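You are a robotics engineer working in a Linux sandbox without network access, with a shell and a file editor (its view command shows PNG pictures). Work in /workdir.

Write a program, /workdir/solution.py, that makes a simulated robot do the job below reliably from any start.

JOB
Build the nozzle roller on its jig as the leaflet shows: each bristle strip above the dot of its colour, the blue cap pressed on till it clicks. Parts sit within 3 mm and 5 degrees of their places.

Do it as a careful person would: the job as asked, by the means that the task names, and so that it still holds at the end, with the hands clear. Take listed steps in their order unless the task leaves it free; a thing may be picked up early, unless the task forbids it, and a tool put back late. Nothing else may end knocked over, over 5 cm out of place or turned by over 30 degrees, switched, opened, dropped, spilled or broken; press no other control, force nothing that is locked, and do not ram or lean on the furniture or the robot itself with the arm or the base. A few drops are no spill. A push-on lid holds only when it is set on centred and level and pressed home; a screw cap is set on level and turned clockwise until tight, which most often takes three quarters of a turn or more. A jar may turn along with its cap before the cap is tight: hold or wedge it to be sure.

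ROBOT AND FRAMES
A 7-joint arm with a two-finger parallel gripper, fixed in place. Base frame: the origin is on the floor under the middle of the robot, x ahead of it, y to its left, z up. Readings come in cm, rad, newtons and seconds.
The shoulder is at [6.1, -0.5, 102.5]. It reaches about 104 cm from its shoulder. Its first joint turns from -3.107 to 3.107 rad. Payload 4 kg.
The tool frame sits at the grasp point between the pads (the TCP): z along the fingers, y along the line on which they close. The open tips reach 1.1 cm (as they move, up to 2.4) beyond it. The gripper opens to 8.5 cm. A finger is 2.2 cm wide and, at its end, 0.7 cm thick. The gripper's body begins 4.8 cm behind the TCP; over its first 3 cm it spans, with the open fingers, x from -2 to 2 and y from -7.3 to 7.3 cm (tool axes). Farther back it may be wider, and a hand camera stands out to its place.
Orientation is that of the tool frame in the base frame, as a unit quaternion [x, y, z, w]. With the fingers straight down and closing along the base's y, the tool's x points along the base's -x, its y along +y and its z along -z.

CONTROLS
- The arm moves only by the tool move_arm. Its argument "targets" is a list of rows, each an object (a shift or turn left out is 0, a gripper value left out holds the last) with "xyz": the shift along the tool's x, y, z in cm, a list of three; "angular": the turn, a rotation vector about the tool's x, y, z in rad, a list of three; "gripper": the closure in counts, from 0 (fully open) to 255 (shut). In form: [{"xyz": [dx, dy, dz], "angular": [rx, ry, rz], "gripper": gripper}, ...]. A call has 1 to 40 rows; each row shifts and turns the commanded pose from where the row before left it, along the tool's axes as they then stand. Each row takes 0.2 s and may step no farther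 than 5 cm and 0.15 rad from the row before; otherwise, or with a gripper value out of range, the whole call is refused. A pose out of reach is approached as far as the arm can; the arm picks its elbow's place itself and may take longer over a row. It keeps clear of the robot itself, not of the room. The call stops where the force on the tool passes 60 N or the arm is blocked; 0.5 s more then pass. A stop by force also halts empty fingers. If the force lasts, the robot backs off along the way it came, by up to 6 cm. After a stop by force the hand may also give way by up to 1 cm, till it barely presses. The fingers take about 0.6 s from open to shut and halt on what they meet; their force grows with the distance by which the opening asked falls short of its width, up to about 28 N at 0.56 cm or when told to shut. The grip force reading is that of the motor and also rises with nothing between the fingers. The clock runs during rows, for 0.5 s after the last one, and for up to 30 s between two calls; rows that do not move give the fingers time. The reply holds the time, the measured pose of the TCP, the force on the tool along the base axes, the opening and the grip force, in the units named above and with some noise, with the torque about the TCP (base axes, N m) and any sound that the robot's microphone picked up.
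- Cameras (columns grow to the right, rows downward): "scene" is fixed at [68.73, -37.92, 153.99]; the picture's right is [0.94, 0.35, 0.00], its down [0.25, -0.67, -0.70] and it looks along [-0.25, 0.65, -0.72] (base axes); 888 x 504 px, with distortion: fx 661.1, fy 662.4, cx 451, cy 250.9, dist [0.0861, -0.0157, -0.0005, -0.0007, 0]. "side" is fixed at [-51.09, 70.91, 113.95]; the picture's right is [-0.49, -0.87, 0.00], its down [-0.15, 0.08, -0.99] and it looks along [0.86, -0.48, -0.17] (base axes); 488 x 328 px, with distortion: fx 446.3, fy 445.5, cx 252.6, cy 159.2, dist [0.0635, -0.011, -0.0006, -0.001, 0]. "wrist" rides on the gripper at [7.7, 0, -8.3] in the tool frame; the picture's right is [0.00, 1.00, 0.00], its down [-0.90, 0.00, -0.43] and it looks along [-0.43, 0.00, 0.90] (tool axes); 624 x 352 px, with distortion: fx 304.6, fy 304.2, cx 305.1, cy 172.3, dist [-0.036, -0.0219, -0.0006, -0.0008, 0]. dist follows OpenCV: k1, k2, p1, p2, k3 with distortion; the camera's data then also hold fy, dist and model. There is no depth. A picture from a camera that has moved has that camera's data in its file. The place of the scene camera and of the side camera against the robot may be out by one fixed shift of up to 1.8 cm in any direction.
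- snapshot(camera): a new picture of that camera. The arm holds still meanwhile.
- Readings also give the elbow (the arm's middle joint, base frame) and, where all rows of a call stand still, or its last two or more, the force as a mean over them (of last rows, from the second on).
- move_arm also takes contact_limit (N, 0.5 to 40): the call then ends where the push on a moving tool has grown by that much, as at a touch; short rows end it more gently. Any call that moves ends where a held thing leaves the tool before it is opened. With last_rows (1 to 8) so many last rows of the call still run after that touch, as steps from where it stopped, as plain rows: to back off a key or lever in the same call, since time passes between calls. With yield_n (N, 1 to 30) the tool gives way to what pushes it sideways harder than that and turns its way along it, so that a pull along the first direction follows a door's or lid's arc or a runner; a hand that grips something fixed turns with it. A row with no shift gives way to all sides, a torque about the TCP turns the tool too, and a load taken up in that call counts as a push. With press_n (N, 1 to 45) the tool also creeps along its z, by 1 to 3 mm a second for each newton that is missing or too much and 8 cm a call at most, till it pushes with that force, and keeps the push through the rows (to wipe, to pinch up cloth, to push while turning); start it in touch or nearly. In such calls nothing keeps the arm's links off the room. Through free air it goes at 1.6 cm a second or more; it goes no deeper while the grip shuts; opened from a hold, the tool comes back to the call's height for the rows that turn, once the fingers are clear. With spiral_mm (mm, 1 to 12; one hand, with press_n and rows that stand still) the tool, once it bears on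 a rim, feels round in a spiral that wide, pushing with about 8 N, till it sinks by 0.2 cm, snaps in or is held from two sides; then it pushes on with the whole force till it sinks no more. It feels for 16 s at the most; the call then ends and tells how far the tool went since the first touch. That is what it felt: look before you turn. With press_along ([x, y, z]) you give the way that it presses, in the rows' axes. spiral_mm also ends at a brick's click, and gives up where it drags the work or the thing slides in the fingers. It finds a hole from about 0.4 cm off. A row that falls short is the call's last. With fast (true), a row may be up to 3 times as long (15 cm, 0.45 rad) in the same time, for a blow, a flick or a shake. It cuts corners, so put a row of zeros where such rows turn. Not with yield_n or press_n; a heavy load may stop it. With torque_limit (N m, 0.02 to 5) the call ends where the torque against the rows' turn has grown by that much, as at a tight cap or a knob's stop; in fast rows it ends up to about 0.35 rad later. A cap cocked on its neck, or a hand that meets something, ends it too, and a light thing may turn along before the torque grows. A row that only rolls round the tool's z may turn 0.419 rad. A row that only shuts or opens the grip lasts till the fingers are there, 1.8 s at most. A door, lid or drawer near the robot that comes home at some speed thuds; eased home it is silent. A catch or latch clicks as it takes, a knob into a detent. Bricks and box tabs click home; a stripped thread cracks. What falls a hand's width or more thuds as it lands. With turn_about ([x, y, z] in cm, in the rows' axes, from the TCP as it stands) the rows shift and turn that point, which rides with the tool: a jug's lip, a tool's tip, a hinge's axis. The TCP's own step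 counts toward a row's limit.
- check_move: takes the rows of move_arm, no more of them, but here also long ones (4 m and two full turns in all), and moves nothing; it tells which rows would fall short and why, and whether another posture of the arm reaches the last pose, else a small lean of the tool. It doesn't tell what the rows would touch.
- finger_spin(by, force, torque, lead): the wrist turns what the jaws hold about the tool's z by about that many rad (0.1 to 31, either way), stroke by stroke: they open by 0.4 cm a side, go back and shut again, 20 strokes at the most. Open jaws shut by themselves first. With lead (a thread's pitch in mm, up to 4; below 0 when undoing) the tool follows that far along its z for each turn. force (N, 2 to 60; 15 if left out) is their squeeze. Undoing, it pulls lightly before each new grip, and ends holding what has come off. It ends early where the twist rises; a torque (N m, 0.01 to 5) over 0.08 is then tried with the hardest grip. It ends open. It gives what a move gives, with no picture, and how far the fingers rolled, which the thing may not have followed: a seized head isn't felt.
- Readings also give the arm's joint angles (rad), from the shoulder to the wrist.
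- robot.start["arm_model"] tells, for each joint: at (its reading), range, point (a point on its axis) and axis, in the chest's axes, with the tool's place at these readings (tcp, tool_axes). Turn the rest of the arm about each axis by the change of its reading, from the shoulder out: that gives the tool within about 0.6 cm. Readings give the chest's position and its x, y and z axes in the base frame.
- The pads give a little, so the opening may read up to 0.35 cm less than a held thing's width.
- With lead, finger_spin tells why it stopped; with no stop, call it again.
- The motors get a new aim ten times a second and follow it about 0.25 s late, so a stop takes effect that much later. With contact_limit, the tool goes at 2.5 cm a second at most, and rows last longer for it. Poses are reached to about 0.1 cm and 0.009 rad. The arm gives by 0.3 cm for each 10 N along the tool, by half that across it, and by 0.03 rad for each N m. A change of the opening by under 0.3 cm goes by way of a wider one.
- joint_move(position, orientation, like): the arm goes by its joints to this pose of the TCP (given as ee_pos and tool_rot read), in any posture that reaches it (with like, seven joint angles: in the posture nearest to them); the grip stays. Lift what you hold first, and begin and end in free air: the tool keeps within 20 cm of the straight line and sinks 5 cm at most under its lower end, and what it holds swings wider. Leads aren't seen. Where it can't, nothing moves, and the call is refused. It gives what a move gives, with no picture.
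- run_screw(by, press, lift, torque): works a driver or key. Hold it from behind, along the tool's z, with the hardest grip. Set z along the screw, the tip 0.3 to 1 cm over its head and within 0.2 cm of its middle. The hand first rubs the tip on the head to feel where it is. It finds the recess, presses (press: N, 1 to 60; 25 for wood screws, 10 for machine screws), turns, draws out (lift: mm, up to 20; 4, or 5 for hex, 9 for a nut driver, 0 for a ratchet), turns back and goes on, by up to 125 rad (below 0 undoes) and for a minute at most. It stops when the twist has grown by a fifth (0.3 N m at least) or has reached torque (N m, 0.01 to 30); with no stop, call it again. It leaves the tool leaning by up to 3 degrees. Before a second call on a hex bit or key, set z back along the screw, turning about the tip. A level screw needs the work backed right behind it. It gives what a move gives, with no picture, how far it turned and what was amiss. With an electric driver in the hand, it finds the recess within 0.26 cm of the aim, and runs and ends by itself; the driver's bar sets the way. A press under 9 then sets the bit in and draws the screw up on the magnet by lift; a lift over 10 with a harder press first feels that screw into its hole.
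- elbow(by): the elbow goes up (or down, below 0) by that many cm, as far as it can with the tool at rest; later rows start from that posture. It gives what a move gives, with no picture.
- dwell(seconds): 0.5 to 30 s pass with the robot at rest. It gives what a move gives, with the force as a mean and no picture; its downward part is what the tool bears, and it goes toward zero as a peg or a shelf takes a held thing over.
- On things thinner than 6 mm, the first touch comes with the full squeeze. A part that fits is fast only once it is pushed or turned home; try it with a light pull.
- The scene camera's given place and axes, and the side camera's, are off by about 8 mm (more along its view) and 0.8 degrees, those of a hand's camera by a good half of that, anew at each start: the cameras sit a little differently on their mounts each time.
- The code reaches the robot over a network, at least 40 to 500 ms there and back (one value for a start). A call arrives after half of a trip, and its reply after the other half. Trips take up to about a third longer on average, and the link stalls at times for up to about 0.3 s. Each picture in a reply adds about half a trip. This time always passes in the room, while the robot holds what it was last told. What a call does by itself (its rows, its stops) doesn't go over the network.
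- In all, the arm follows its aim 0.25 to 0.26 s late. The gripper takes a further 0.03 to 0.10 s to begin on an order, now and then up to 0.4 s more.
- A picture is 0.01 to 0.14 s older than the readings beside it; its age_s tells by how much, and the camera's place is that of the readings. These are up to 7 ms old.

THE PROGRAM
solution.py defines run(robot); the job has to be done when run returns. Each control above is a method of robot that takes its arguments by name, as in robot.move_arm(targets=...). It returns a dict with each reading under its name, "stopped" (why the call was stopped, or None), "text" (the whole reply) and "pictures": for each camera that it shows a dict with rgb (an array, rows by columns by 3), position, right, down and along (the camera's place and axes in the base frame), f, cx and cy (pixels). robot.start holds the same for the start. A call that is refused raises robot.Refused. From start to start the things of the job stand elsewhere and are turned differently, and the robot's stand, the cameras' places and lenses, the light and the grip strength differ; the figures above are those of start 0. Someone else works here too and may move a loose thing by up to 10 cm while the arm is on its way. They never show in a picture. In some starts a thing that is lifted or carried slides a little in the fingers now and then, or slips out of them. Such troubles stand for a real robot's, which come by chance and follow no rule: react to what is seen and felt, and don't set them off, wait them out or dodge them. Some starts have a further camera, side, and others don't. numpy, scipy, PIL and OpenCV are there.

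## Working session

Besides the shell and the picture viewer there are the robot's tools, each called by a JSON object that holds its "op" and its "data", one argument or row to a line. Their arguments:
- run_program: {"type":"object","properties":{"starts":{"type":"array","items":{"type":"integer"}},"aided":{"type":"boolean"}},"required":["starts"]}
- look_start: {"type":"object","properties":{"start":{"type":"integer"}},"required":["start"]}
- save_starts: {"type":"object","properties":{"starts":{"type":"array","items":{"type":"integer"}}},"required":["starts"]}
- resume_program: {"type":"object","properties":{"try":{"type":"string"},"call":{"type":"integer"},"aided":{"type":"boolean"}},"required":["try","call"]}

Start 0 reads:
t: 0.0
ee_pos: [44.9, -10.0, 110.61]
tool_rot: [0.0, 1.0, 0.0, 0.0]
ft_force: [-0.5, -0.6, 0.0]
moment: [0.0, 0.01, -0.01]
grip_width: 8.51
grasp_force: 0.1
joint angles: [0.241, 0.229, 0.649, 1.443, -0.138, 1.515, -2.737]
elbow: [15.54, 1.72, 143.64]
chest position: [-0.01, 0.01, 102.47]
chest axes: [[1.0, 0.0002, 0.0], [-0.0002, 1.0, 0.0], [0.0, 0.0, 1.0]]
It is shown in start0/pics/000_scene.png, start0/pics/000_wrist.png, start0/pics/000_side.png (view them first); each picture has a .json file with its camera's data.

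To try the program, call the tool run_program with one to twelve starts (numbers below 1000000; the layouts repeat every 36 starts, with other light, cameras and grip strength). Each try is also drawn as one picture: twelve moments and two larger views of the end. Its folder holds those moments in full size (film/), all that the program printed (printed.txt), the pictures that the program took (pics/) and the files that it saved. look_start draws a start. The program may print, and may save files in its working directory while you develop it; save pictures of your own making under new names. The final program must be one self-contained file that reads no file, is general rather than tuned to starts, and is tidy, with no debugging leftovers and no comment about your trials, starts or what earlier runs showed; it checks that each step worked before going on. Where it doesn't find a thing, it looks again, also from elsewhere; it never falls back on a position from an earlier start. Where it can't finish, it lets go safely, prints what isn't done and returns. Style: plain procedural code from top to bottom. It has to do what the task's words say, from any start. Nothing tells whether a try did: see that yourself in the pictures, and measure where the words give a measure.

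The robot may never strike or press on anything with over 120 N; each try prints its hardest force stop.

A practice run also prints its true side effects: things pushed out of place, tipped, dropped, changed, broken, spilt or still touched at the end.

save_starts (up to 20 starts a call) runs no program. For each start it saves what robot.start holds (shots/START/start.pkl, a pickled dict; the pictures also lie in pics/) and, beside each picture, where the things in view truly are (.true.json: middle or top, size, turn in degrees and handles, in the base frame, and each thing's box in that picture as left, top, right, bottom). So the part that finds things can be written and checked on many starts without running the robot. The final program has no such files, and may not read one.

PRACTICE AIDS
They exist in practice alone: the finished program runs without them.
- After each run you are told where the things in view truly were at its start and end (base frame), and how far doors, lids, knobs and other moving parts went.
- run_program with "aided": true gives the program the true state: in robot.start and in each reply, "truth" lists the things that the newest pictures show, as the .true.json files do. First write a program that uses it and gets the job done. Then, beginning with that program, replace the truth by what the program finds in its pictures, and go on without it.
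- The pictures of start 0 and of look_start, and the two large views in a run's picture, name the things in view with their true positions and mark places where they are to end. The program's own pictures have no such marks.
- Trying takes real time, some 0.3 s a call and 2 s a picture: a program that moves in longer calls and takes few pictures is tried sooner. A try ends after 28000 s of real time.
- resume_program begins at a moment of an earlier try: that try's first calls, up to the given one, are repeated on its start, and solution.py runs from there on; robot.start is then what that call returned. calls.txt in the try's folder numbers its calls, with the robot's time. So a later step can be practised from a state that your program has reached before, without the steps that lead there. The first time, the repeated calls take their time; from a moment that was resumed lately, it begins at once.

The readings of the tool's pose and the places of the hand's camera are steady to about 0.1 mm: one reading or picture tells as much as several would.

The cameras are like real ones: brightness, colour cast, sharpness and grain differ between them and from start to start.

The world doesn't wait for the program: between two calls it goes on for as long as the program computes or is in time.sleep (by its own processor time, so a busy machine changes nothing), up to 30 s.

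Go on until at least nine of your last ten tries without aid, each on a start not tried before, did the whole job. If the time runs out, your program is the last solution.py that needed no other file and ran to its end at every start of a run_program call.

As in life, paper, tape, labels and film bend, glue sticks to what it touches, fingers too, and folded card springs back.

```bash
cd /workdir; ls -laR . | head -50; for f in start0/pics/*.json; do echo $f; cat $f; echo; done; nproc; python3 -V
```

```text
.:
total 16
drwxr-xr-x  4 agent agent 4096 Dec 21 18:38 .
drwxr-xr-x 22 root  root  4096 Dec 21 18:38 ..
drwxr-xr-x  2 agent agent 4096 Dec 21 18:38 pics
drwxr-xr-x  3 agent agent 4096 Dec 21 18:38 start0

./pics:
total 8
drwxr-xr-x 2 agent agent 4096 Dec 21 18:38 .
drwxr-xr-x 4 agent agent 4096 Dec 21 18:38 ..

./start0:
total 12
drwxr-xr-x 3 agent agent 4096 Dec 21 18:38 .
drwxr-xr-x 4 agent agent 4096 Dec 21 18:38 ..
drwxr-xr-x 2 agent agent 4096 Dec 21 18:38 pics

./start0/pics:
total 1096
drwxr-xr-x 2 agent agent   4096 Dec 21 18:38 .
drwxr-xr-x 3 agent agent   4096 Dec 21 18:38 ..
-rw-r--r-- 1 agent agent    274 Jan  1  1970 000_scene.json
-rw-r--r-- 1 agent agent 583433 Jan  1  1970 000_scene.png
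-rw-r--r-- 1 agent agent    275 Jan  1  1970 000_side.json
-rw-r--r-- 1 agent agent 219642 Jan  1  1970 000_side.png
-rw-r--r-- 1 agent agent    268 Jan  1  1970 000_wrist.json
-rw-r--r-- 1 agent agent 294316 Jan  1  1970 000_wrist.png
start0/pics/000_scene.json
{"position": [68.73, -37.92, 153.99], "right": [0.9351, 0.3544, 0.0], "down": [0.2547, -0.672, -0.6953], "along": [-0.2464, 0.6502, -0.7187], "f": 661.1, "cx": 451.0, "cy": 250.9, "fy": 662.4, "dist": [0.0861, -0.0157, -0.0005, -0.0007, 0], "model": "radial", "age_s": 0.12}
start0/pics/000_side.json
{"position": [-51.09, 70.91, 113.95], "right": [-0.4862, -0.8738, 0.0], "down": [-0.1504, 0.0837, -0.9851], "along": [0.8608, -0.479, -0.1722], "f": 446.3, "cx": 252.6, "cy": 159.2, "fy": 445.5, "dist": [0.0635, -0.011, -0.0006, -0.001, 0], "model": "radial", "age_s": 0.135}
start0/pics/000_wrist.json
{"position": [37.18, -9.95, 118.84], "right": [-0.0, 1.0, -0.0003], "down": [0.9028, 0.0002, 0.43], "along": [0.43, -0.0002, -0.9028], "f": 304.6, "cx": 305.1, "cy": 172.3, "fy": 304.2, "dist": [-0.036, -0.0219, -0.0006, -0.0008, 0], "model": "radial", "age_s": 0.128}
2
Python 3.13.15
```

View /workdir/start0/pics/000_scene.png

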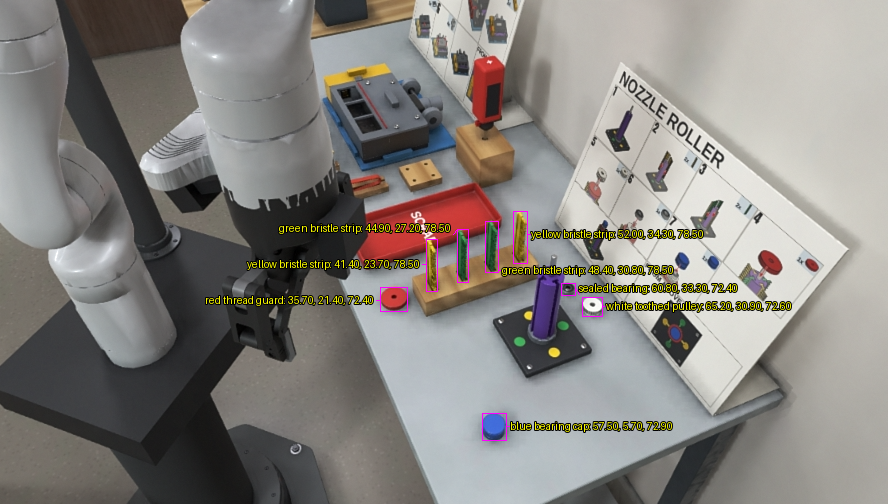

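View /workdir/start0/pics/000_wrist.png

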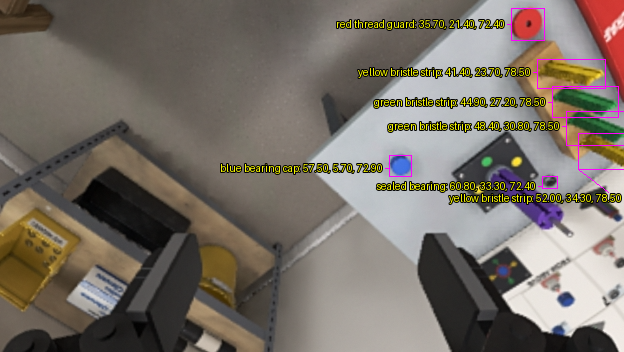

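View /workdir/start0/pics/000_side.png

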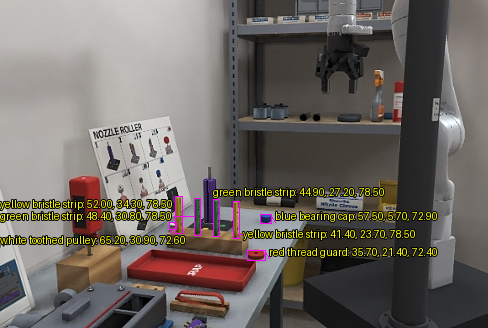

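{"op": "save_starts", "data": {
  "starts": [0,1,2,3,4,5,6,7,8,9,10,11,12,13,14,15,16,17,18,19]
}}

```text
shots/0: start.pkl, pics/000_scene.true.json, pics/000_wrist.true.json, pics/000_side.true.json
shots/1: start.pkl, pics/000_scene.true.json, pics/000_wrist.true.json, pics/000_side.true.json
shots/2: start.pkl, pics/000_scene.true.json, pics/000_wrist.true.json, pics/000_side.true.json
shots/3: start.pkl, pics/000_scene.true.json, pics/000_wrist.true.json, pics/000_side.true.json
shots/4: start.pkl, pics/000_scene.true.json, pics/000_wrist.true.json, pics/000_side.true.json
shots/5: start.pkl, pics/000_scene.true.json, pics/000_wrist.true.json, pics/000_side.true.json
shots/6: start.pkl, pics/000_scene.true.json, pics/000_wrist.true.json, pics/000_side.true.json
shots/7: start.pkl, pics/000_scene.true.json, pics/000_wrist.true.json, pics/000_side.true.json
shots/8: start.pkl, pics/000_scene.true.json, pics/000_wrist.true.json, pics/000_side.true.json
shots/9: start.pkl, pics/000_scene.true.json, pics/000_wrist.true.json, pics/000_side.true.json
shots/10: start.pkl, pics/000_scene.true.json, pics/000_wrist.true.json, pics/000_side.true.json
shots/11: start.pkl, pics/000_scene.true.json, pics/000_wrist.true.json, pics/000_side.true.json
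shots/12: start.pkl, pics/000_scene.true.json, pics/000_wrist.true.json, pics/000_side.true.json
shots/13: start.pkl, pics/000_scene.true.json, pics/000_wrist.true.json, pics/000_side.true.json
shots/14: start.pkl, pics/000_scene.true.json, pics/000_wrist.true.json, pics/000_side.true.json
shots/15: start.pkl, pics/000_scene.true.json, pics/000_wrist.true.json, pics/000_side.true.json
shots/16: start.pkl, pics/000_scene.true.json, pics/000_wrist.true.json, pics/000_side.true.json
shots/17: start.pkl, pics/000_scene.true.json, pics/000_wrist.true.json, pics/000_side.true.json
shots/18: start.pkl, pics/000_scene.true.json, pics/000_wrist.true.json, pics/000_side.true.json
shots/19: start.pkl, pics/000_scene.true.json, pics/000_wrist.true.json, pics/000_side.true.json
```

{"op": "look_start", "data": {
  "start": 1
}}

```text
t: 0.0
ee_pos: [44.71, -2.6, 113.96]
tool_rot: [0.0, 1.0, 0.0, 0.001]
ft_force: [-0.3, 0.6, 0.0]
moment: [0.0, 0.01, -0.01]
grip_width: 8.51
grasp_force: 0.0
joint angles: [2.124, -0.616, 1.415, 1.391, 0.627, 1.806, 2.566]
elbow: [19.39, -19.85, 137.38]
chest position: [0.01, 0.0, 102.49]
chest axes: [[1.0, 0.0002, 0.0], [-0.0002, 1.0, 0.0], [0.0, 0.0, 1.0]]
pictures: runs/002_start1/pics/000_scene.png, runs/002_start1/pics/000_wrist.png, runs/002_start1/pics/000_side.png
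```

```bash
cd /workdir; ls -R shots/0 runs; cat shots/0/pics/000_scene.true.json; echo; cat shots/1/pics/000_scene.true.json; python3 -c "
import pickle
s=pickle.load(open('shots/0/start.pkl','rb'))
for k,v in s.items():
    if k!='pictures': print(k,v)
print({k:list(v.keys()) for k,v in s['pictures'].items()})
"
```

```text
runs:
002_start1

runs/002_start1:
pics

runs/002_start1/pics:
000_scene.json
000_scene.png
000_side.json
000_side.png
000_wrist.json
000_wrist.png

shots/0:
pics
start.pkl

shots/0/pics:
000_scene.json
000_scene.png
000_scene.true.json
000_side.json
000_side.png
000_side.true.json
000_wrist.json
000_wrist.png
000_wrist.true.json
{"time_s": 0.0, "things": [{"name": "yellow bristle strip", "centre": [41.4, 23.7, 78.5], "size": [2.3, 0.9, 11.9], "yaw": -45.0, "tilt": 0, "foot_top_z": [72.6, 84.5], "box": [426, 239, 437, 291]}, {"name": "green bristle strip", "centre": [48.4, 30.8, 78.5], "size": [2.3, 0.9, 11.9], "yaw": -45.0, "tilt": 0, "foot_top_z": [72.6, 84.5], "box": [485, 221, 498, 272]}, {"name": "yellow bristle strip", "centre": [52.0, 34.3, 78.5], "size": [2.3, 0.9, 11.9], "yaw": -45.0, "tilt": 0, "foot_top_z": [72.6, 84.5], "box": [513, 211, 527, 263]}, {"name": "green bristle strip", "centre": [44.9, 27.2, 78.5], "size": [2.3, 0.9, 11.9], "yaw": -45.0, "tilt": 0, "foot_top_z": [72.6, 84.5], "box": [457, 229, 468, 282]}, {"name": "red thread guard", "centre": [35.7, 21.4, 72.4], "size": [4.2, 4.0, 0.9], "yaw": 20.0, "tilt": 0, "foot_top_z": [72.0, 72.9], "box": [380, 287, 407, 311]}, {"name": "white toothed pulley", "centre": [65.2, 30.9, 72.6], "size": [2.9, 2.8, 1.2], "yaw": -9.0, "tilt": 0, "foot_top_z": [72.0, 73.2], "box": [582, 297, 602, 316]}, {"name": "sealed bearing", "centre": [60.8, 33.3, 72.4], "size": [2.2, 2.1, 0.8], "yaw": -138.0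, "tilt": 0, "foot_top_z": [72.0, 72.8], "box": [561, 283, 575, 295]}, {"name": "blue bearing cap", "centre": [57.5, 5.7, 72.9], "size": [3.1, 3.1, 1.8], "yaw": -56.0, "tilt": 0, "foot_top_z": [72.0, 73.8], "box": [482, 413, 506, 440]}]}
{"time_s": 0.0, "things": [{"name": "yellow bristle strip", "centre": [44.9, 34.3, 78.5], "size": [2.3, 0.9, 11.9], "yaw": -45.0, "tilt": 0, "foot_top_z": [72.6, 84.5], "box": [410, 338, 421, 375]}, {"name": "green bristle strip", "centre": [52.0, 41.4, 78.5], "size": [2.3, 0.9, 11.9], "yaw": -45.0, "tilt": 0, "foot_top_z": [72.6, 84.5], "box": [361, 318, 375, 355]}, {"name": "yellow bristle strip", "centre": [55.5, 44.9, 78.5], "size": [2.3, 0.9, 11.9], "yaw": -45.0, "tilt": 0, "foot_top_z": [72.6, 84.5], "box": [337, 308, 353, 345]}, {"name": "green bristle strip", "centre": [48.4, 37.8, 78.5], "size": [2.3, 0.9, 11.9], "yaw": -45.0, "tilt": 0, "foot_top_z": [72.6, 84.5], "box": [385, 328, 398, 365]}, {"name": "red thread guard", "centre": [65.0, 20.3, 72.4], "size": [4.2, 4.0, 0.9], "yaw": -1.0, "tilt": 0, "foot_top_z": [72.0, 72.9], "box": [442, 272, 462, 289]}, {"name": "white toothed pulley", "centre": [55.3, 52.4, 72.6], "size": [2.9, 2.8, 1.2], "yaw": -146.0, "tilt": 0, "foot_top_z": [72.0, 73.2], "box": [304, 351, 320, 368]}, {"name": "sealed bearing", "centre": [61.6, 43.6, 72.4], "size": [2.2, 2.1, 0.8], "yaw": 173.0, "tilt": 0, "foot_top_z": [72.0, 72.8], "box": [348, 317, 356, 327]}, {"name": "blue bearing cap", "centre": [75.6, 31.0, 72.9], "size": [3.1, 3.1, 1.8], "yaw": -31.0, "tilt": 0, "foot_top_z": [72.0, 73.8], "box": [384, 249, 398, 260]}]}stopped None
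text t: 0.0
ee_pos: [44.9, -10.0, 110.61]
tool_rot: [0.0, 1.0, 0.0, 0.0]
ft_force: [-0.5, -0.6, 0.0]
moment: [0.0, 0.01, -0.01]
grip_width: 8.51
grasp_force: 0.1
joint angles: [0.241, 0.229, 0.649, 1.443, -0.138, 1.515, -2.737]
elbow: [15.54, 1.72, 143.64]
chest position: [-0.01, 0.01, 102.47]
chest axes: [[1.0, 0.0002, 0.0], [-0.0002, 1.0, 0.0], [0.0, 0.0, 1.0]]
t 0.0
ee_pos [44.9, -10.0, 110.61]
tool_rot [0.0, 1.0, 0.0, 0.0]
ft_force [-0.5, -0.6, 0.0]
moment [0.0, 0.01, -0.01]
grip_width 8.51
grasp_force 0.1
joint angles [0.241, 0.229, 0.649, 1.443, -0.138, 1.515, -2.737]
elbow [15.54, 1.72, 143.64]
chest position [-0.01, 0.01, 102.47]
chest axes [[1.0, 0.0002, 0.0], [-0.0002, 1.0, 0.0], [0.0, 0.0, 1.0]]
arm_model {'at': [0.24068, 0.22811, 0.64996, 1.44409, -0.13788, 1.51547, -2.73703], 'range': [[-3.05433, 3.05433], [-2.19911, 2.19911], [-3.05433, 3.05433], [0.03491, 2.53073], [-3.05433, 3.05433], [-2.04204, 2.04204], [-3.05433, 3.05433]], 'point': [[6.0, 0.0, -12.84], [6.13, -0.52, 0.0], [10.9, -0.01, 20.49], [15.76, 1.71, 40.9], [35.14, -5.9, 39.66], [44.87, -10.04, 39.07], [44.88, -10.02, 22.32]], 'axis': [[0.0, 0.0, 1.0], [-0.2383, 0.9712, 0.0], [-0.2195, -0.0539, -0.9741], [0.3828, 0.9136, -0.1368], [-0.9179, 0.3929, 0.0555], [0.3935, 0.9193, 0.0004], [0.0, -0.0004, 1.0]], 'slides': [False, False, False, False, False, False, False], 'tcp': [44.88, -10.01, 8.12], 'tool_axes': [[-1.0, -0.0001, 0.0], [-0.0001, 1.0, 0.0004], [0.0, 0.0004, -1.0]]}
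{'scene': ['position', 'right', 'down', 'along', 'f', 'cx', 'cy', 'fy', 'dist', 'model', 'age_s', 'rgb'], 'wrist': ['position', 'right', 'down', 'along', 'f', 'cx', 'cy', 'fy', 'dist', 'model', 'age_s', 'rgb'], 'side': ['position', 'right', 'down', 'along', 'f', 'cx', 'cy', 'fy', 'dist', 'model', 'age_s', 'rgb']}
```

View /workdir/runs/002_start1/pics/000_scene.png

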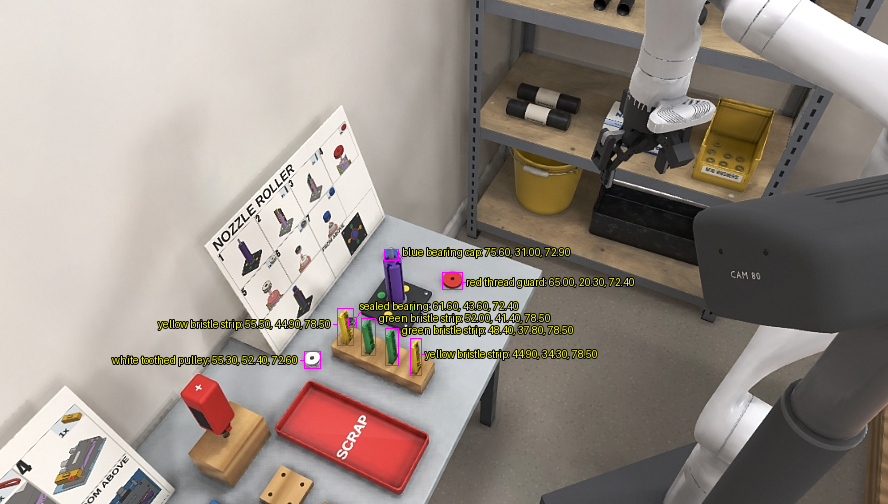

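{"op": "save_starts", "data": {
  "starts": [20,21,22,23,24,25,26,27,28,29,30,31,32,33,34,35]
}}

```text
shots/20: start.pkl, pics/000_scene.true.json, pics/000_wrist.true.json, pics/000_side.true.json
shots/21: start.pkl, pics/000_scene.true.json, pics/000_wrist.true.json, pics/000_side.true.json
shots/22: start.pkl, pics/000_scene.true.json, pics/000_wrist.true.json, pics/000_side.true.json
shots/23: start.pkl, pics/000_scene.true.json, pics/000_wrist.true.json, pics/000_side.true.json
shots/24: start.pkl, pics/000_scene.true.json, pics/000_wrist.true.json, pics/000_side.true.json
shots/25: start.pkl, pics/000_scene.true.json, pics/000_wrist.true.json, pics/000_side.true.json
shots/26: start.pkl, pics/000_scene.true.json, pics/000_wrist.true.json, pics/000_side.true.json
shots/27: start.pkl, pics/000_scene.true.json, pics/000_wrist.true.json, pics/000_side.true.json
shots/28: start.pkl, pics/000_scene.true.json, pics/000_wrist.true.json, pics/000_side.true.json
shots/29: start.pkl, pics/000_scene.true.json, pics/000_wrist.true.json, pics/000_side.true.json
shots/30: start.pkl, pics/000_scene.true.json, pics/000_wrist.true.json, pics/000_side.true.json
shots/31: start.pkl, pics/000_scene.true.json, pics/000_wrist.true.json, pics/000_side.true.json
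shots/32: start.pkl, pics/000_scene.true.json, pics/000_wrist.true.json, pics/000_side.true.json
shots/33: start.pkl, pics/000_scene.true.json, pics/000_wrist.true.json, pics/000_side.true.json
shots/34: start.pkl, pics/000_scene.true.json, pics/000_wrist.true.json, pics/000_side.true.json
shots/35: start.pkl, pics/000_scene.true.json, pics/000_wrist.true.json, pics/000_side.true.json
```

```bash
cd /workdir; mkdir -p v; cat > sheet.py <<'E'
import pickle,numpy as np,cv2,json,sys
from PIL import Image
ims=[]
for s in range(20):
    d=pickle.load(open(f'shots/{s}/start.pkl','rb'))
    im=d['pictures']['scene']['rgb']
    print(s,d['ee_pos'],d['tool_rot'],d['chest position'],im.shape,{k:(v['rgb'].shape,v['position'],v['f']) for k,v in d['pictures'].items()})
    im=cv2.resize(im,(666,378),interpolation=cv2.INTER_AREA); cv2.putText(im,str(s),(5,25),0,0.9,(255,0,0),2)
    ims.append(im)
for k in range(2):
    Image.fromarray(np.vstack([np.hstack(ims[k*9+i*3:k*9+i*3+3]) for i in range(3)])).save(f'v/sheet{k}.png')
E
python3 sheet.py
```

```text
0 [44.9, -10.0, 110.61] [0.0, 1.0, 0.0, 0.0] [-0.01, 0.01, 102.47] (504, 888, 3) {'scene': ((504, 888, 3), array([ 68.73, -37.92, 153.99]), 661.1), 'wrist': ((352, 624, 3), array([ 37.18,  -9.95, 118.84]), 304.6), 'side': ((328, 488, 3), array([-51.09,  70.91, 113.95]), 446.3)}
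1 [44.71, -2.6, 113.96] [0.0, 1.0, 0.0, 0.001] [0.01, 0.0, 102.49] (504, 888, 3) {'scene': ((504, 888, 3), array([-17.55,  48.61, 184.11]), 661.1), 'wrist': ((352, 624, 3), array([ 36.95,  -2.61, 122.19]), 304.6), 'side': ((328, 488, 3), array([ 54.58, -48.39, 121.04]), 413.5)}
2 [21.24, -37.9, 108.35] [0.0, 1.0, 0.0, 0.0] [0.01, -0.01, 102.49] (504, 888, 3) {'scene': ((504, 888, 3), array([ 22.94,  18.46, 161.03]), 661.1), 'wrist': ((352, 624, 3), array([ 13.49, -37.97, 116.57]), 304.6), 'side': ((328, 488, 3), array([ 11.36,  84.58, 121.72]), 446.3)}
3 [25.42, 35.72, 111.06] [0.0, 1.0, 0.0, 0.0] [0.0, -0.01, 102.48] (504, 888, 3) {'scene': ((504, 888, 3), array([ 74.76, -27.18, 152.32]), 586.4), 'wrist': ((352, 624, 3), array([ 17.72,  35.65, 119.3 ]), 304.6), 'side': ((328, 488, 3), array([ 67.33, -82.48, 132.91]), 446.3)}
4 [26.96, 26.25, 117.6] [0.0, 1.0, 0.0, 0.0] [-0.03, -0.02, 102.48] (504, 888, 3) {'scene': ((504, 888, 3), array([ 65.89, -25.07, 155.04]), 612.4), 'wrist': ((352, 624, 3), array([ 19.24,  26.3 , 125.86]), 304.6), 'side': ((328, 488, 3), array([-52.12,  47.42, 132.4 ]), 446.3)}
5 [19.33, 32.27, 116.76] [0.0, 1.0, 0.0, 0.0] [-0.01, -0.01, 102.47] (504, 888, 3) {'scene': ((504, 888, 3), array([ 77.53, -43.73, 147.46]), 497.8), 'wrist': ((352, 624, 3), array([ 11.59,  32.28, 124.98]), 304.6), 'side': ((328, 488, 3), array([-28.57,  55.47, 119.03]), 446.3)}
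6 [35.12, 13.47, 115.73] [0.0, 1.0, 0.0, 0.0] [0.01, 0.02, 102.47] (504, 888, 3) {'scene': ((504, 888, 3), array([ 52.57, -43.52, 142.56]), 645.5), 'wrist': ((352, 624, 3), array([ 27.51,  13.51, 123.96]), 304.6), 'side': ((328, 488, 3), array([-18.54,  62.95, 126.39]), 395.6)}
7 [9.93, 36.25, 110.48] [0.0, 1.0, 0.0, 0.0] [0.01, 0.01, 102.48] (504, 888, 3) {'scene': ((504, 888, 3), array([ 48.9 , -26.91, 151.38]), 643.6), 'wrist': ((352, 624, 3), array([  2.25,  36.25, 118.75]), 304.6), 'side': ((328, 488, 3), array([-19.05,  81.32, 126.77]), 446.3)}
8 [36.88, 7.59, 117.21] [0.0, 1.0, 0.0, 0.001] [0.01, -0.01, 102.49] (504, 888, 3) {'scene': ((504, 888, 3), array([ 73.29, -66.71, 178.73]), 661.1), 'wrist': ((352, 624, 3), array([ 29.14,   7.62, 125.45]), 304.6), 'side': ((328, 488, 3), array([ 80.9 , -63.79, 109.96]), 431.1)}
9 [45.61, 5.98, 109.94] [0.0, 1.0, 0.0, 0.001] [0.0, 0.02, 102.49] (504, 888, 3) {'scene': ((504, 888, 3), array([ 71.89,  49.25, 155.01]), 661.1), 'wrist': ((352, 624, 3), array([ 37.96,   6.  , 118.18]), 304.6), 'side': ((328, 488, 3), array([ 62.56, 112.92, 113.15]), 446.3)}
10 [37.62, 1.14, 115.9] [0.0, 1.0, 0.0, 0.0] [-0.01, 0.01, 102.47] (504, 888, 3) {'scene': ((504, 888, 3), array([-22.43,  43.64, 183.7 ]), 661.1), 'wrist': ((352, 624, 3), array([ 29.89,   1.21, 124.12]), 304.6), 'side': ((328, 488, 3), array([ 70.75, -47.08, 112.5 ]), 398.3)}
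11 [33.73, 31.24, 108.92] [0.0, 1.0, 0.0, 0.0] [0.02, -0.01, 102.46] (504, 888, 3) {'scene': ((504, 888, 3), array([ 60.96, -35.1 , 162.53]), 661.1), 'wrist': ((352, 624, 3), array([ 26.12,  31.27, 117.12]), 304.6), 'side': ((328, 488, 3), array([-54.7 ,  56.48, 139.99]), 446.3)}
12 [37.35, -4.5, 115.79] [0.0, 1.0, 0.0, 0.0] [0.01, 0.0, 102.5] (504, 888, 3) {'scene': ((504, 888, 3), array([ 68.95, -28.03, 154.33]), 661.1), 'wrist': ((352, 624, 3), array([ 29.72,  -4.56, 124.03]), 304.6), 'side': ((328, 488, 3), array([-20.71,  37.93, 125.15]), 440.6)}
13 [34.82, 29.93, 116.46] [-0.001, 1.0, 0.001, 0.0] [0.01, 0.0, 102.49] (504, 888, 3) {'scene': ((504, 888, 3), array([ 53.74, -37.02, 153.  ]), 661.1), 'wrist': ((352, 624, 3), array([ 27.18,  29.95, 124.7 ]), 304.6), 'side': ((328, 488, 3), array([-25.55,  40.45, 121.15]), 446.3)}
14 [37.67, 26.35, 117.78] [0.0, 1.0, 0.0, 0.0] [-0.02, 0.01, 102.47] (504, 888, 3) {'scene': ((504, 888, 3), array([ 60.88, -26.14, 161.04]), 571.7), 'wrist': ((352, 624, 3), array([ 29.96,  26.29, 126.04]), 304.6), 'side': ((328, 488, 3), array([-12.65,  61.35, 125.43]), 429.9)}
15 [8.49, 36.66, 111.54] [0.0, 1.0, 0.0, 0.0] [0.01, 0.01, 102.48] (504, 888, 3) {'scene': ((504, 888, 3), array([ 99.  , -54.62, 153.75]), 661.1), 'wrist': ((352, 624, 3), array([  0.78,  36.71, 119.82]), 304.6), 'side': ((328, 488, 3), array([ 59.94, -48.21, 109.13]), 384.2)}
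16 [42.28, -6.15, 110.29] [-0.001, 1.0, 0.0, 0.001] [-0.02, 0.01, 102.49] (504, 888, 3) {'scene': ((504, 888, 3), array([ 65.87, -62.79, 184.46]), 661.1), 'wrist': ((352, 624, 3), array([ 34.61,  -6.16, 118.52]), 304.6), 'side': ((328, 488, 3), array([-11.45,  52.03, 112.66]), 392.1)}
17 [25.72, -27.46, 113.9] [0.0, 1.0, 0.0, 0.0] [-0.01, 0.0, 102.48] (504, 888, 3) {'scene': ((504, 888, 3), array([-50.1 , -62.82, 137.03]), 603.6), 'wrist': ((352, 624, 3), array([ 18.02, -27.52, 122.15]), 304.6), 'side': ((328, 488, 3), array([ 31. ,  67.4, 139.2]), 446.3)}
18 [26.03, 27.17, 111.95] [0.0, 1.0, 0.0, 0.0] [0.01, 0.0, 102.5] (504, 888, 3) {'scene': ((504, 888, 3), array([ 66.67, -47.55, 151.49]), 658.4), 'wrist': ((352, 624, 3), array([ 18.3 ,  27.11, 120.19]), 304.6), 'side': ((328, 488, 3), array([-16.1 ,  52.81, 130.34]), 446.3)}
19 [37.58, -2.07, 115.32] [0.0, 1.0, 0.0, 0.0] [-0.02, -0.0, 102.49] (504, 888, 3) {'scene': ((504, 888, 3), array([  6.21,  43.77, 150.79]), 644.2), 'wrist': ((352, 624, 3), array([ 29.96,  -2.08, 123.56]), 304.6), 'side': ((328, 488, 3), array([ 68.63, -69.76, 113.34]), 407.7)}
```

View /workdir/v/sheet0.png

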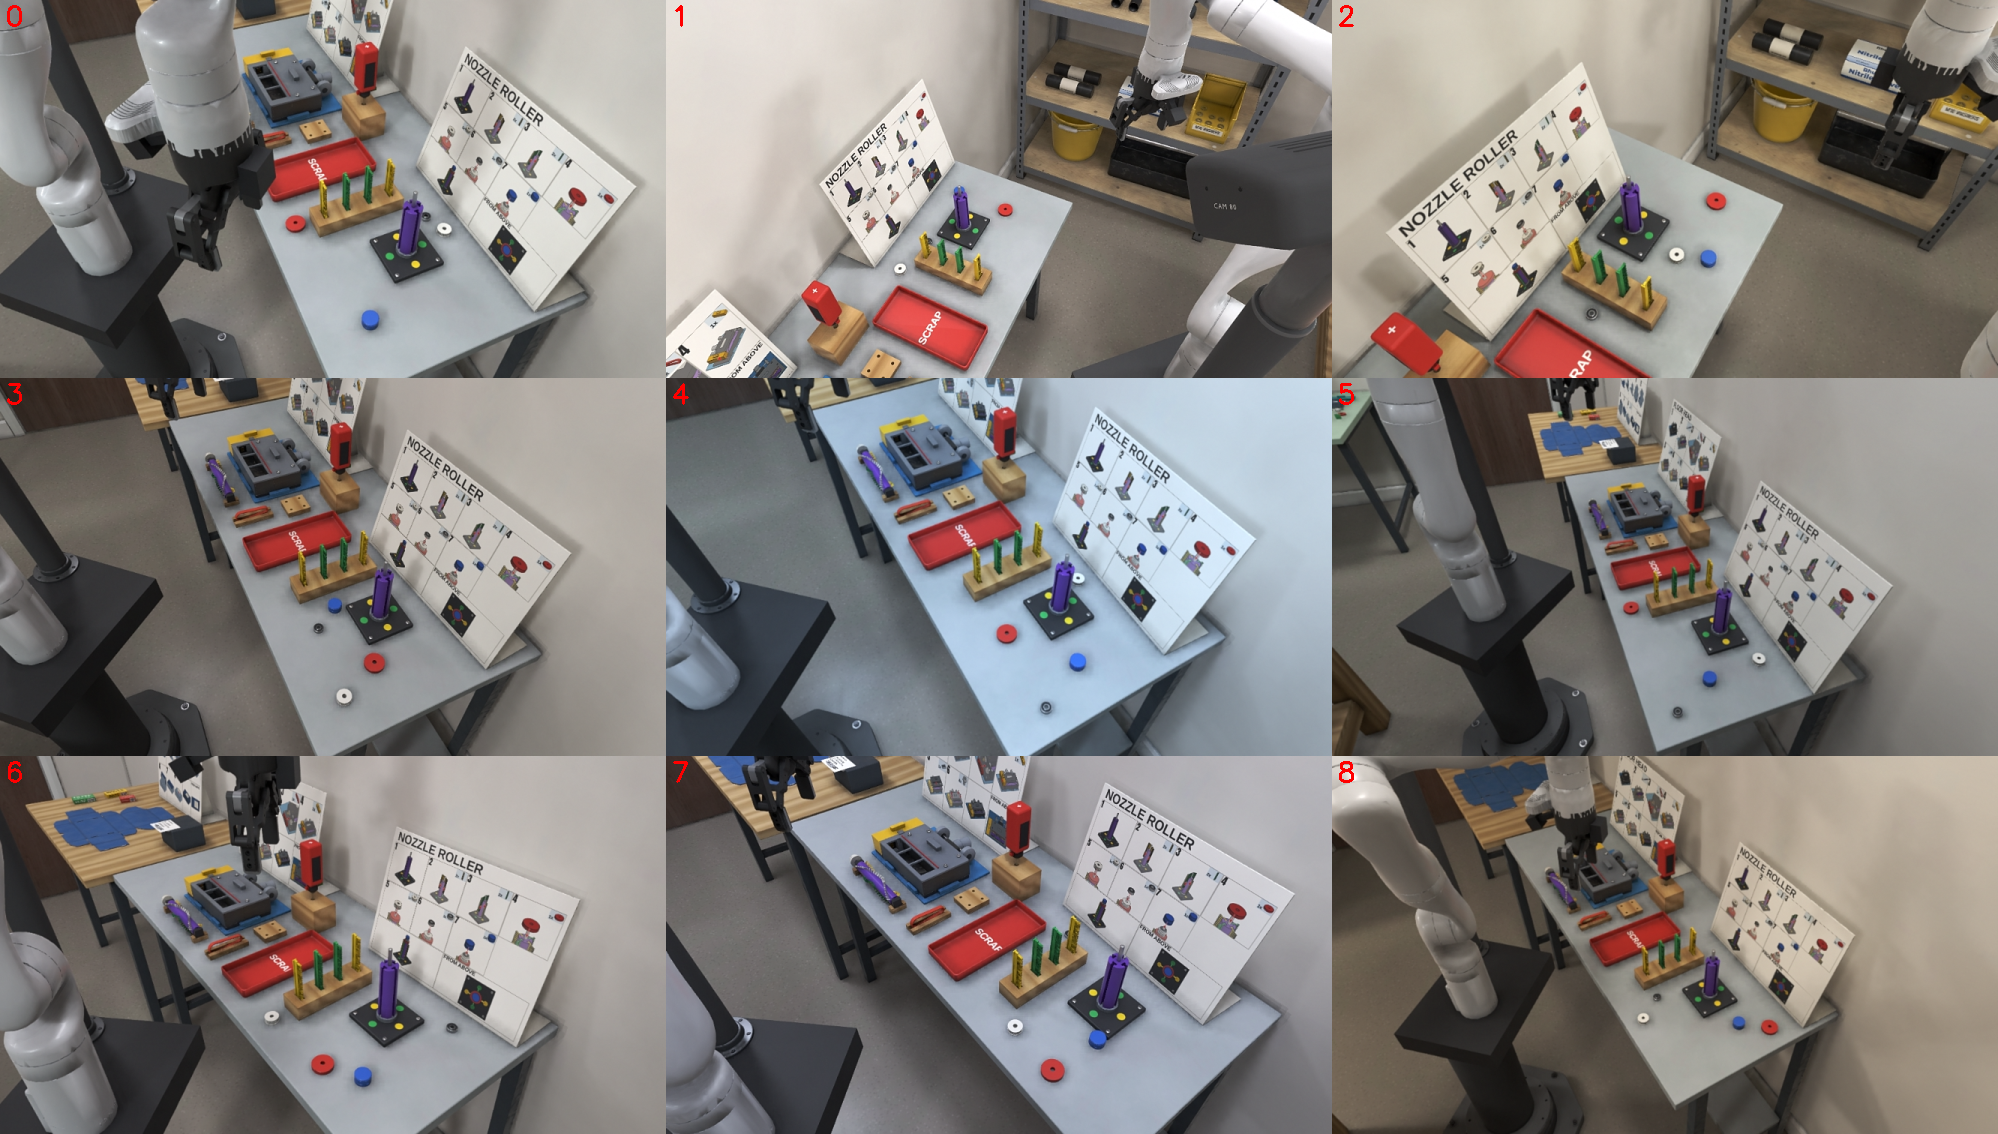

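```bash
cd /workdir; cat > lay.py <<'E'
import json,glob,pickle,numpy as np
import matplotlib
E
python3 -c "import matplotlib; print('mpl')"; cat > lay.py <<'E'
import json,glob,pickle,numpy as np
for s in range(36):
    th={}
    for f in glob.glob(f'shots/{s}/pics/*.true.json'):
        for t in json.load(open(f))['things']:
            th[(t['name'],tuple(t['centre']))]=t
    d=pickle.load(open(f'shots/{s}/start.pkl','rb'))
    st=sorted([t for t in th.values() if 'strip' in t['name']],key=lambda t:np.hypot(*t['centre'][:2]))
    print(s,'side' in d['pictures'],''.join(t['name'][0] for t in st),st[0]['centre'],st[-1]['centre'][:2],[round(t['yaw']) for t in st],' '.join(t['name'].split()[0][:3]+str(t['centre'][:2]) for t in sorted(th.values(),key=lambda t:t['name']) if 'strip' not in t['name']))
print(set((t['name'],tuple(t['size'])) for t in th.values()))
E
python3 lay.py
```

```text
0 True yggy [41.4, 23.7, 78.5] [52.0, 34.3] [-45, -45, -45, -45] blu[57.5, 5.7] red[35.7, 21.4] sea[60.8, 33.3] whi[65.2, 30.9]
1 True yggy [44.9, 34.3, 78.5] [55.5, 44.9] [-45, -45, -45, -45] blu[75.6, 31.0] red[65.0, 20.3] sea[61.6, 43.6] whi[55.3, 52.4]
2 True yggy [46.0, -12.5, 78.5] [61.0, -12.5] [-90, -90, -90, -90] blu[41.5, -27.5] red[46.6, -41.0] sea[54.7, -6.9] whi[47.3, -25.1]
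3 True yggy [48.4, 30.8, 78.5] [59.0, 41.4] [-45, -45, -45, -45] blu[56.5, 28.9] cro[28.1, 62.9] ele[45.2, 65.0] red[26.1, 49.4] red[40.9, 45.1] red[68.7, 18.3] sea[55.2, 22.3] whi[65.3, 9.3]
4 True yggy [44.9, 34.3, 78.5] [55.5, 44.9] [-45, -45, -45, -45] blu[68.8, 21.8] red[53.9, 24.6] sea[64.7, 11.5] whi[65.7, 42.3]
5 True yggy [44.9, 20.2, 78.5] [55.5, 30.8] [-45, -45, -45, -45] blu[65.4, 5.2] ele[41.6, 54.4] red[22.6, 38.8] red[38.6, 17.1] sea[62.0, -4.7] whi[74.0, 15.2]
6 True yggy [34.3, 30.8, 78.5] [44.9, 41.4] [-45, -45, -45, -45] blu[49.0, 14.0] red[41.4, 16.2] sea[65.4, 28.8] whi[29.1, 26.8]
7 True yggy [44.9, 34.3, 78.5] [55.5, 44.9] [-45, -45, -45, -45] blu[60.9, 25.0] red[22.6, 53.0] red[52.9, 18.0] sea[55.3, 52.7] whi[45.4, 26.0]
8 True yggy [44.9, 20.2, 78.5] [55.5, 30.8] [-45, -45, -45, -45] blu[72.0, 11.8] red[79.7, 12.8] sea[49.4, 15.0] whi[47.9, 7.0]
9 True yggy [62.6, 11.7, 78.5] [73.2, 1.1] [-135, -135, -135, -135] blu[50.1, -12.8] red[52.1, -3.3] sea[65.0, -16.1] whi[52.9, 7.5]
10 True yggy [44.9, 34.3, 78.5] [55.5, 44.9] [-45, -45, -45, -45] blu[59.2, 17.0] red[49.4, 21.5] sea[63.6, 22.7] whi[36.4, 33.2]
11 True yggy [41.4, 16.6, 78.5] [52.0, 27.2] [-45, -45, -45, -45] blu[53.4, 36.1] cro[21.0, 48.7] cro[23.4, 53.1] ele[38.1, 50.9] ele[38.1, 50.8] gre[14.0, 54.6] red[19.0, 35.3] red[33.8, 31.0] red[50.6, 1.4] sea[70.9, 9.2] way[38.4, 51.2] whi[62.8, 24.0]
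12 True yggy [41.4, 30.8, 78.5] [52.0, 41.4] [-45, -45, -45, -45] blu[47.4, 26.8] red[58.7, 13.6] sea[65.5, 17.8] whi[51.4, 20.1]
13 True yggy [41.4, 30.8, 78.5] [52.0, 41.4] [-45, -45, -45, -45] blu[71.7, 23.3] ele[38.1, 65.0] red[67.8, 19.1] sea[44.3, 16.5] whi[47.6, 28.1]
14 True yggy [44.9, 34.3, 78.5] [55.5, 44.9] [-45, -45, -45, -45] blu[59.5, 12.1] red[59.9, 22.0] sea[64.2, 6.4] whi[44.5, 26.0]
15 True yggy [41.4, 37.8, 78.5] [52.0, 48.4] [-45, -45, -45, -45] blu[73.1, 30.7] red[19.0, 56.5] red[48.1, 28.3] sea[56.9, 13.5] whi[71.2, 39.0]
16 True yggy [48.4, 23.7, 78.5] [59.0, 34.3] [-45, -45, -45, -45] blu[55.9, 9.8] red[73.6, 11.9] sea[42.1, 19.4] whi[65.1, -2.0]
17 True yggy [23.7, -34.3, 78.5] [34.3, -44.9] [-135, -135, -135, -135] blu[17.0, -62.3] ele[57.9, -31.0] red[38.0, -26.7] red[6.2, -50.0] sea[23.6, -27.2] whi[9.5, -56.5]
18 True yggy [48.4, 16.6, 78.5] [59.0, 27.2] [-45, -45, -45, -45] blu[71.8, 2.2] cro[28.1, 48.7] cro[30.5, 53.1] ele[45.2, 50.9] gre[21.1, 54.6] pur[10.6, 46.2] red[26.1, 35.3] red[40.9, 31.0] red[79.1, 8.8] sea[55.2, 4.6] way[45.5, 51.2] whi[69.9, 22.0]
19 True yggy [44.9, 20.2, 78.5] [55.5, 30.8] [-45, -45, -45, -45] blu[51.6, 17.5] red[66.6, -0.6] sea[39.7, 16.2] whi[50.0, 6.5]
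20 True yggy [37.8, 27.2, 78.5] [48.4, 37.8] [-45, -45, -45, -45] blu[41.9, 18.3] ele[34.6, 61.5] red[15.5, 45.9] red[30.3, 41.6] red[66.5, 23.6] sea[56.6, 14.0] way[34.9, 61.8] whi[55.4, 38.5]
21 True yggy [34.3, 30.8, 78.5] [44.9, 41.4] [-45, -45, -45, -45] blu[61.5, 19.1] red[39.7, 18.2] sea[62.4, 25.8] whi[46.9, 21.9]
22 True yggy [44.9, 27.2, 78.5] [55.5, 37.8] [-45, -45, -45, -45] blu[64.8, 13.3] red[38.5, 22.4] sea[60.9, 7.4] whi[58.4, 2.8]
23 True yggy [34.3, 23.7, 78.5] [44.9, 34.3] [-45, -45, -45, -45] blu[52.9, 1.4] red[35.5, 33.0] sea[41.7, 19.6] whi[57.2, 9.5]
24 True yggy [52.0, 20.1, 78.5] [62.6, 30.8] [-45, -45, -45, -45] blu[73.7, 9.3] cro[31.6, 52.3] cro[34.0, 56.6] ele[48.7, 54.4] gre[24.6, 58.1] pur[14.1, 49.8] red[29.6, 38.8] red[44.4, 34.5] red[60.6, 10.2] sea[68.6, 31.9] way[49.1, 54.7] whi[64.4, 23.7]
25 True yggy [48.4, 23.7, 78.5] [59.0, 34.3] [-45, -45, -45, -45] blu[67.7, 11.2] red[26.1, 42.4] red[59.7, 4.7] sea[55.5, 15.3] whi[61.0, 13.3]
26 True yggy [37.8, 27.2, 78.5] [48.4, 37.8] [-45, -45, -45, -45] blu[50.5, 6.7] lea[67.8, 38.4] red[40.8, 20.1] sea[54.4, 15.5] whi[64.8, 13.2]
27 True yggy [41.4, 23.7, 78.5] [52.0, 34.3] [-45, -45, -45, -45] blu[46.1, 15.0] red[63.1, 30.6] sea[54.1, 12.8] whi[67.4, 1.5]
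28 True yggy [37.8, 20.2, 78.5] [48.4, 30.8] [-45, -45, -45, -45] blu[66.8, 3.5] ele[34.6, 54.4] red[59.7, -0.6] sea[48.1, 24.1] whi[56.1, 31.9]
29 True yggy [41.4, 30.8, 78.5] [52.0, 41.4] [-45, -45, -45, -45] blu[56.8, 6.8] ele[38.1, 65.0] red[33.8, 45.1] red[47.0, 19.9] sea[62.3, 19.5] whi[72.5, 19.7]
30 True yggy [41.4, 23.7, 78.5] [52.0, 34.3] [-45, -45, -45, -45] blu[68.2, 28.1] red[46.6, 12.7] sea[45.0, 37.6] whi[60.8, 37.2]
31 True yggy [48.4, 47.0, 78.5] [59.0, 36.4] [-135, -135, -135, -135] blu[23.0, 31.8] red[31.2, 32.6] sea[45.5, 3.8] whi[38.4, 24.3]
32 True yggy [37.8, 34.3, 78.5] [48.4, 44.9] [-45, -45, -45, -45] blu[62.9, 27.5] red[60.2, 21.0] sea[66.9, 24.4] whi[38.0, 23.5]
33 True yggy [44.9, 13.1, 78.5] [55.5, 23.7] [-45, -45, -45, -45] blu[72.2, 14.0] cro[24.5, 45.2] cro[26.9, 49.6] ele[41.6, 47.3] gre[17.5, 51.1] pur[7.1, 42.7] red[22.6, 31.8] red[37.3, 27.4] red[74.2, 7.0] sea[59.9, -0.3] way[42.0, 47.6] whi[82.4, 5.5]
34 True yggy [41.4, 37.8, 78.5] [52.0, 48.4] [-45, -45, -45, -45] blu[47.7, 20.9] red[61.5, 12.1] sea[66.2, 30.5] whi[70.8, 23.7]
35 True yggy [62.6, 11.7, 78.5] [73.2, 1.1] [-135, -135, -135, -135] blu[57.4, -16.6] red[67.3, -14.6] sea[57.2, 4.7] whi[47.1, 2.7]
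{('green bristle strip', (2.3, 0.9, 11.9)), ('sealed bearing', (2.2, 2.1, 0.8)), ('blue bearing cap', (3.1, 3.1, 1.8)), ('yellow bristle strip', (2.3, 0.9, 11.9)), ('white toothed pulley', (2.9, 2.8, 1.2)), ('red thread guard', (4.2, 4.0, 0.9))}Traceback (most recent call last):
  File "<string>", line 1, in <module>
    import matplotlib; print('mpl')
    ^^^^^^^^^^^^^^^^^
ModuleNotFoundError: No module named 'matplotlib'
```

```bash
cd /workdir; cat > base.py <<'E'
import numpy as np, cv2, pickle
from scipy.spatial.transform import Rotation as Rot
def pose(r): return np.array(r['ee_pos'],float), Rot.from_quat(r['tool_rot']).as_matrix()
def Rz(a): return Rot.from_euler('z',a,degrees=True).as_matrix()
def down(yaw,tilt=0):
    # yaw: heading of -x tool; tilt>0: fingers point toward heading
    return Rz(yaw)@Rot.from_euler('y',-tilt,degrees=True).as_matrix()@np.diag([-1.,1,-1])
def rows(p0,R0,p1,R1,step=4.0,ang=0.14,g=None):
    rv=Rot.from_matrix(R0.T@R1).as_rotvec()
    n=int(max(1,np.ceil(np.linalg.norm(p1-p0)/step),np.ceil(np.linalg.norm(rv)/ang)))
    out=[];R=R0
    for i in range(n):
        row={'xyz':[float(x) for x in R.T@(p1-p0)/n],'angular':[float(x) for x in rv/n]}
        if g is not None: row['gripper']=g
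        out.append(row); R=R@Rot.from_rotvec(rv/n).as_matrix()
    return out
class A:
    def __init__(s,robot): s.r=robot; s.last=robot.start; s.log=[]
    def go(s,p,R,step=4.0,g=None,**k):
        p0,R0=pose(s.last); rs=rows(p0,R0,np.array(p,float),R,step,g=g)
        for i in range(0,len(rs),40):
            s.last=s.r.move_arm(targets=rs[i:i+40],**k)
            if s.last['stopped']: break
        p1,R1=pose(s.last)
        print('go',np.round(p,2),'err',np.round(p1-p,2),np.round(Rot.from_matrix(R.T@R1).as_rotvec(),4),s.last['stopped'],s.last['ft_force'],s.last['grip_width'],list(s.last['pictures']))
        return s.last
    def snap(s,name,cam='wrist'):
        r=s.r.snapshot(camera=cam); s.log.append((name,r)); pickle.dump(s.log,open('log.pkl','wb')); return r
CAMP=np.array([7.7,0,-8.3]); 
def look(target,yaw,pitch,dist):
    # camera looks at target with heading yaw, pitch below horizontal
    R=down(yaw,90-pitch-25.5)
    al=R@np.array([-0.43,0,0.903])
    return np.array(target)-al*dist-R@CAMP,R
E
cat > e1.py <<'E'
def run(robot):
    a=A(robot)
    u=np.array([.7071,.7071,0]); v=np.array([-.7071,.7071,0])
    p,R=look([55,24,72],45,80,45)
    a.go(p,R); print(a.last['text']); r=a.snap('over'); print(r['text'], r.keys())
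    a.snap('scene','scene')
    for k,(dv,z) in enumerate([(0,86),(10,90),(-10,90),(10,81),(-10,81)]):
        t=np.array([73,31,0])+v*dv; t[2]=z
        p,R=look(t,45,38,30 if k==0 else 24)
        p[2]=max(p[2],95)
        print(p)
        a.go(p,R); a.snap('leaf%d'%k)
E
cat base.py e1.py > solution.py
python3 - <<'E'
import pickle,numpy as np,cv2
d=pickle.load(open('/workdir/shots/0/start.pkl','rb'))['pictures']['scene']
def ray(c,u,v):
    K=np.array([[c['f'],0,c['cx']],[0,c['fy'],c['cy']],[0,0,1]])
    x,y=cv2.undistortPoints(np.array([[[u,v]]],float),K,np.array(c['dist'],float))[0,0]
    return x*np.array(c['right'])+y*np.array(c['down'])+np.array(c['along'])
for n,(u,v,z) in dict(jig=(543,334,73),l0=(555,222,72),l1=(713,413,72),cap=(494,426,72.9)).items():
    r=ray(d,u,v); print(n,d['position']+r*(z-d['position'][2])/r[2])
for (u,v) in [(620,62),(850,249)]:
    r=ray(d,u,v)
    for z in (90,95,100,105):
        print(z,d['position']+r*(z-d['position'][2])/r[2])
E
```

```text
jig [60.213821   23.93065818 73.        ]
l0 [55.54937339 49.62617729 72.        ]
l1 [85.34805685 20.05370939 72.        ]
cap [58.03061675  6.74357223 72.9       ]
90 [58.71266428 75.79823781 90.        ]
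95 [59.49539094 66.9126121  95.        ]
100 [ 60.27811759  58.02698639 100.        ]
105 [ 61.06084425  49.14136068 105.        ]
90 [95.74542458 38.87297731 90.        ]
95 [93.6345147 32.8725884 95.       ]
100 [ 91.52360483  26.87219948 100.        ]
105 [ 89.41269495  20.87181057 105.        ]
```

```bash
cd /workdir; sed -i 's/np.array(\[73,31,0\])/np.array([72.5,37,0])/; s/(10,90),(-10,90),(10,81),(-10,81)/(10,91),(-10,91),(10,82),(-10,82)/; s/look(t,45,38,30 if k==0 else 24)/look(t,45,33,33 if k==0 else 25)/' e1.py; cat base.py e1.py > solution.py; python3 - <<'E'
exec(open('/workdir/base.py').read())
v=np.array([-.7071,.7071,0])
for k,(dv,z) in enumerate([(0,86),(10,91),(-10,91),(10,82),(-10,82)]):
    t=np.array([72.5,37,0])+v*dv; t[2]=z
    p,R=look(t,45,33,33 if k==0 else 25); print(p,(p[0]+p[1])*.7071,R[:,2])
E
```

```text
[ 60.64405988  25.14405988 100.93989521] 60.660779485197025 [ 0.36946228  0.36946228 -0.85264016]
[ 58.31605767  36.95805767 101.57781772] 67.36832695577753 [ 0.36946228  0.36946228 -0.85264016]
[ 72.45805767  22.81605767 101.57781772] 67.36832695577753 [ 0.36946228  0.36946228 -0.85264016]
[58.31605767 36.95805767 92.57781772] 67.36832695577753 [ 0.36946228  0.36946228 -0.85264016]
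[72.45805767 22.81605767 92.57781772] 67.36832695577753 [ 0.36946228  0.36946228 -0.85264016]
```

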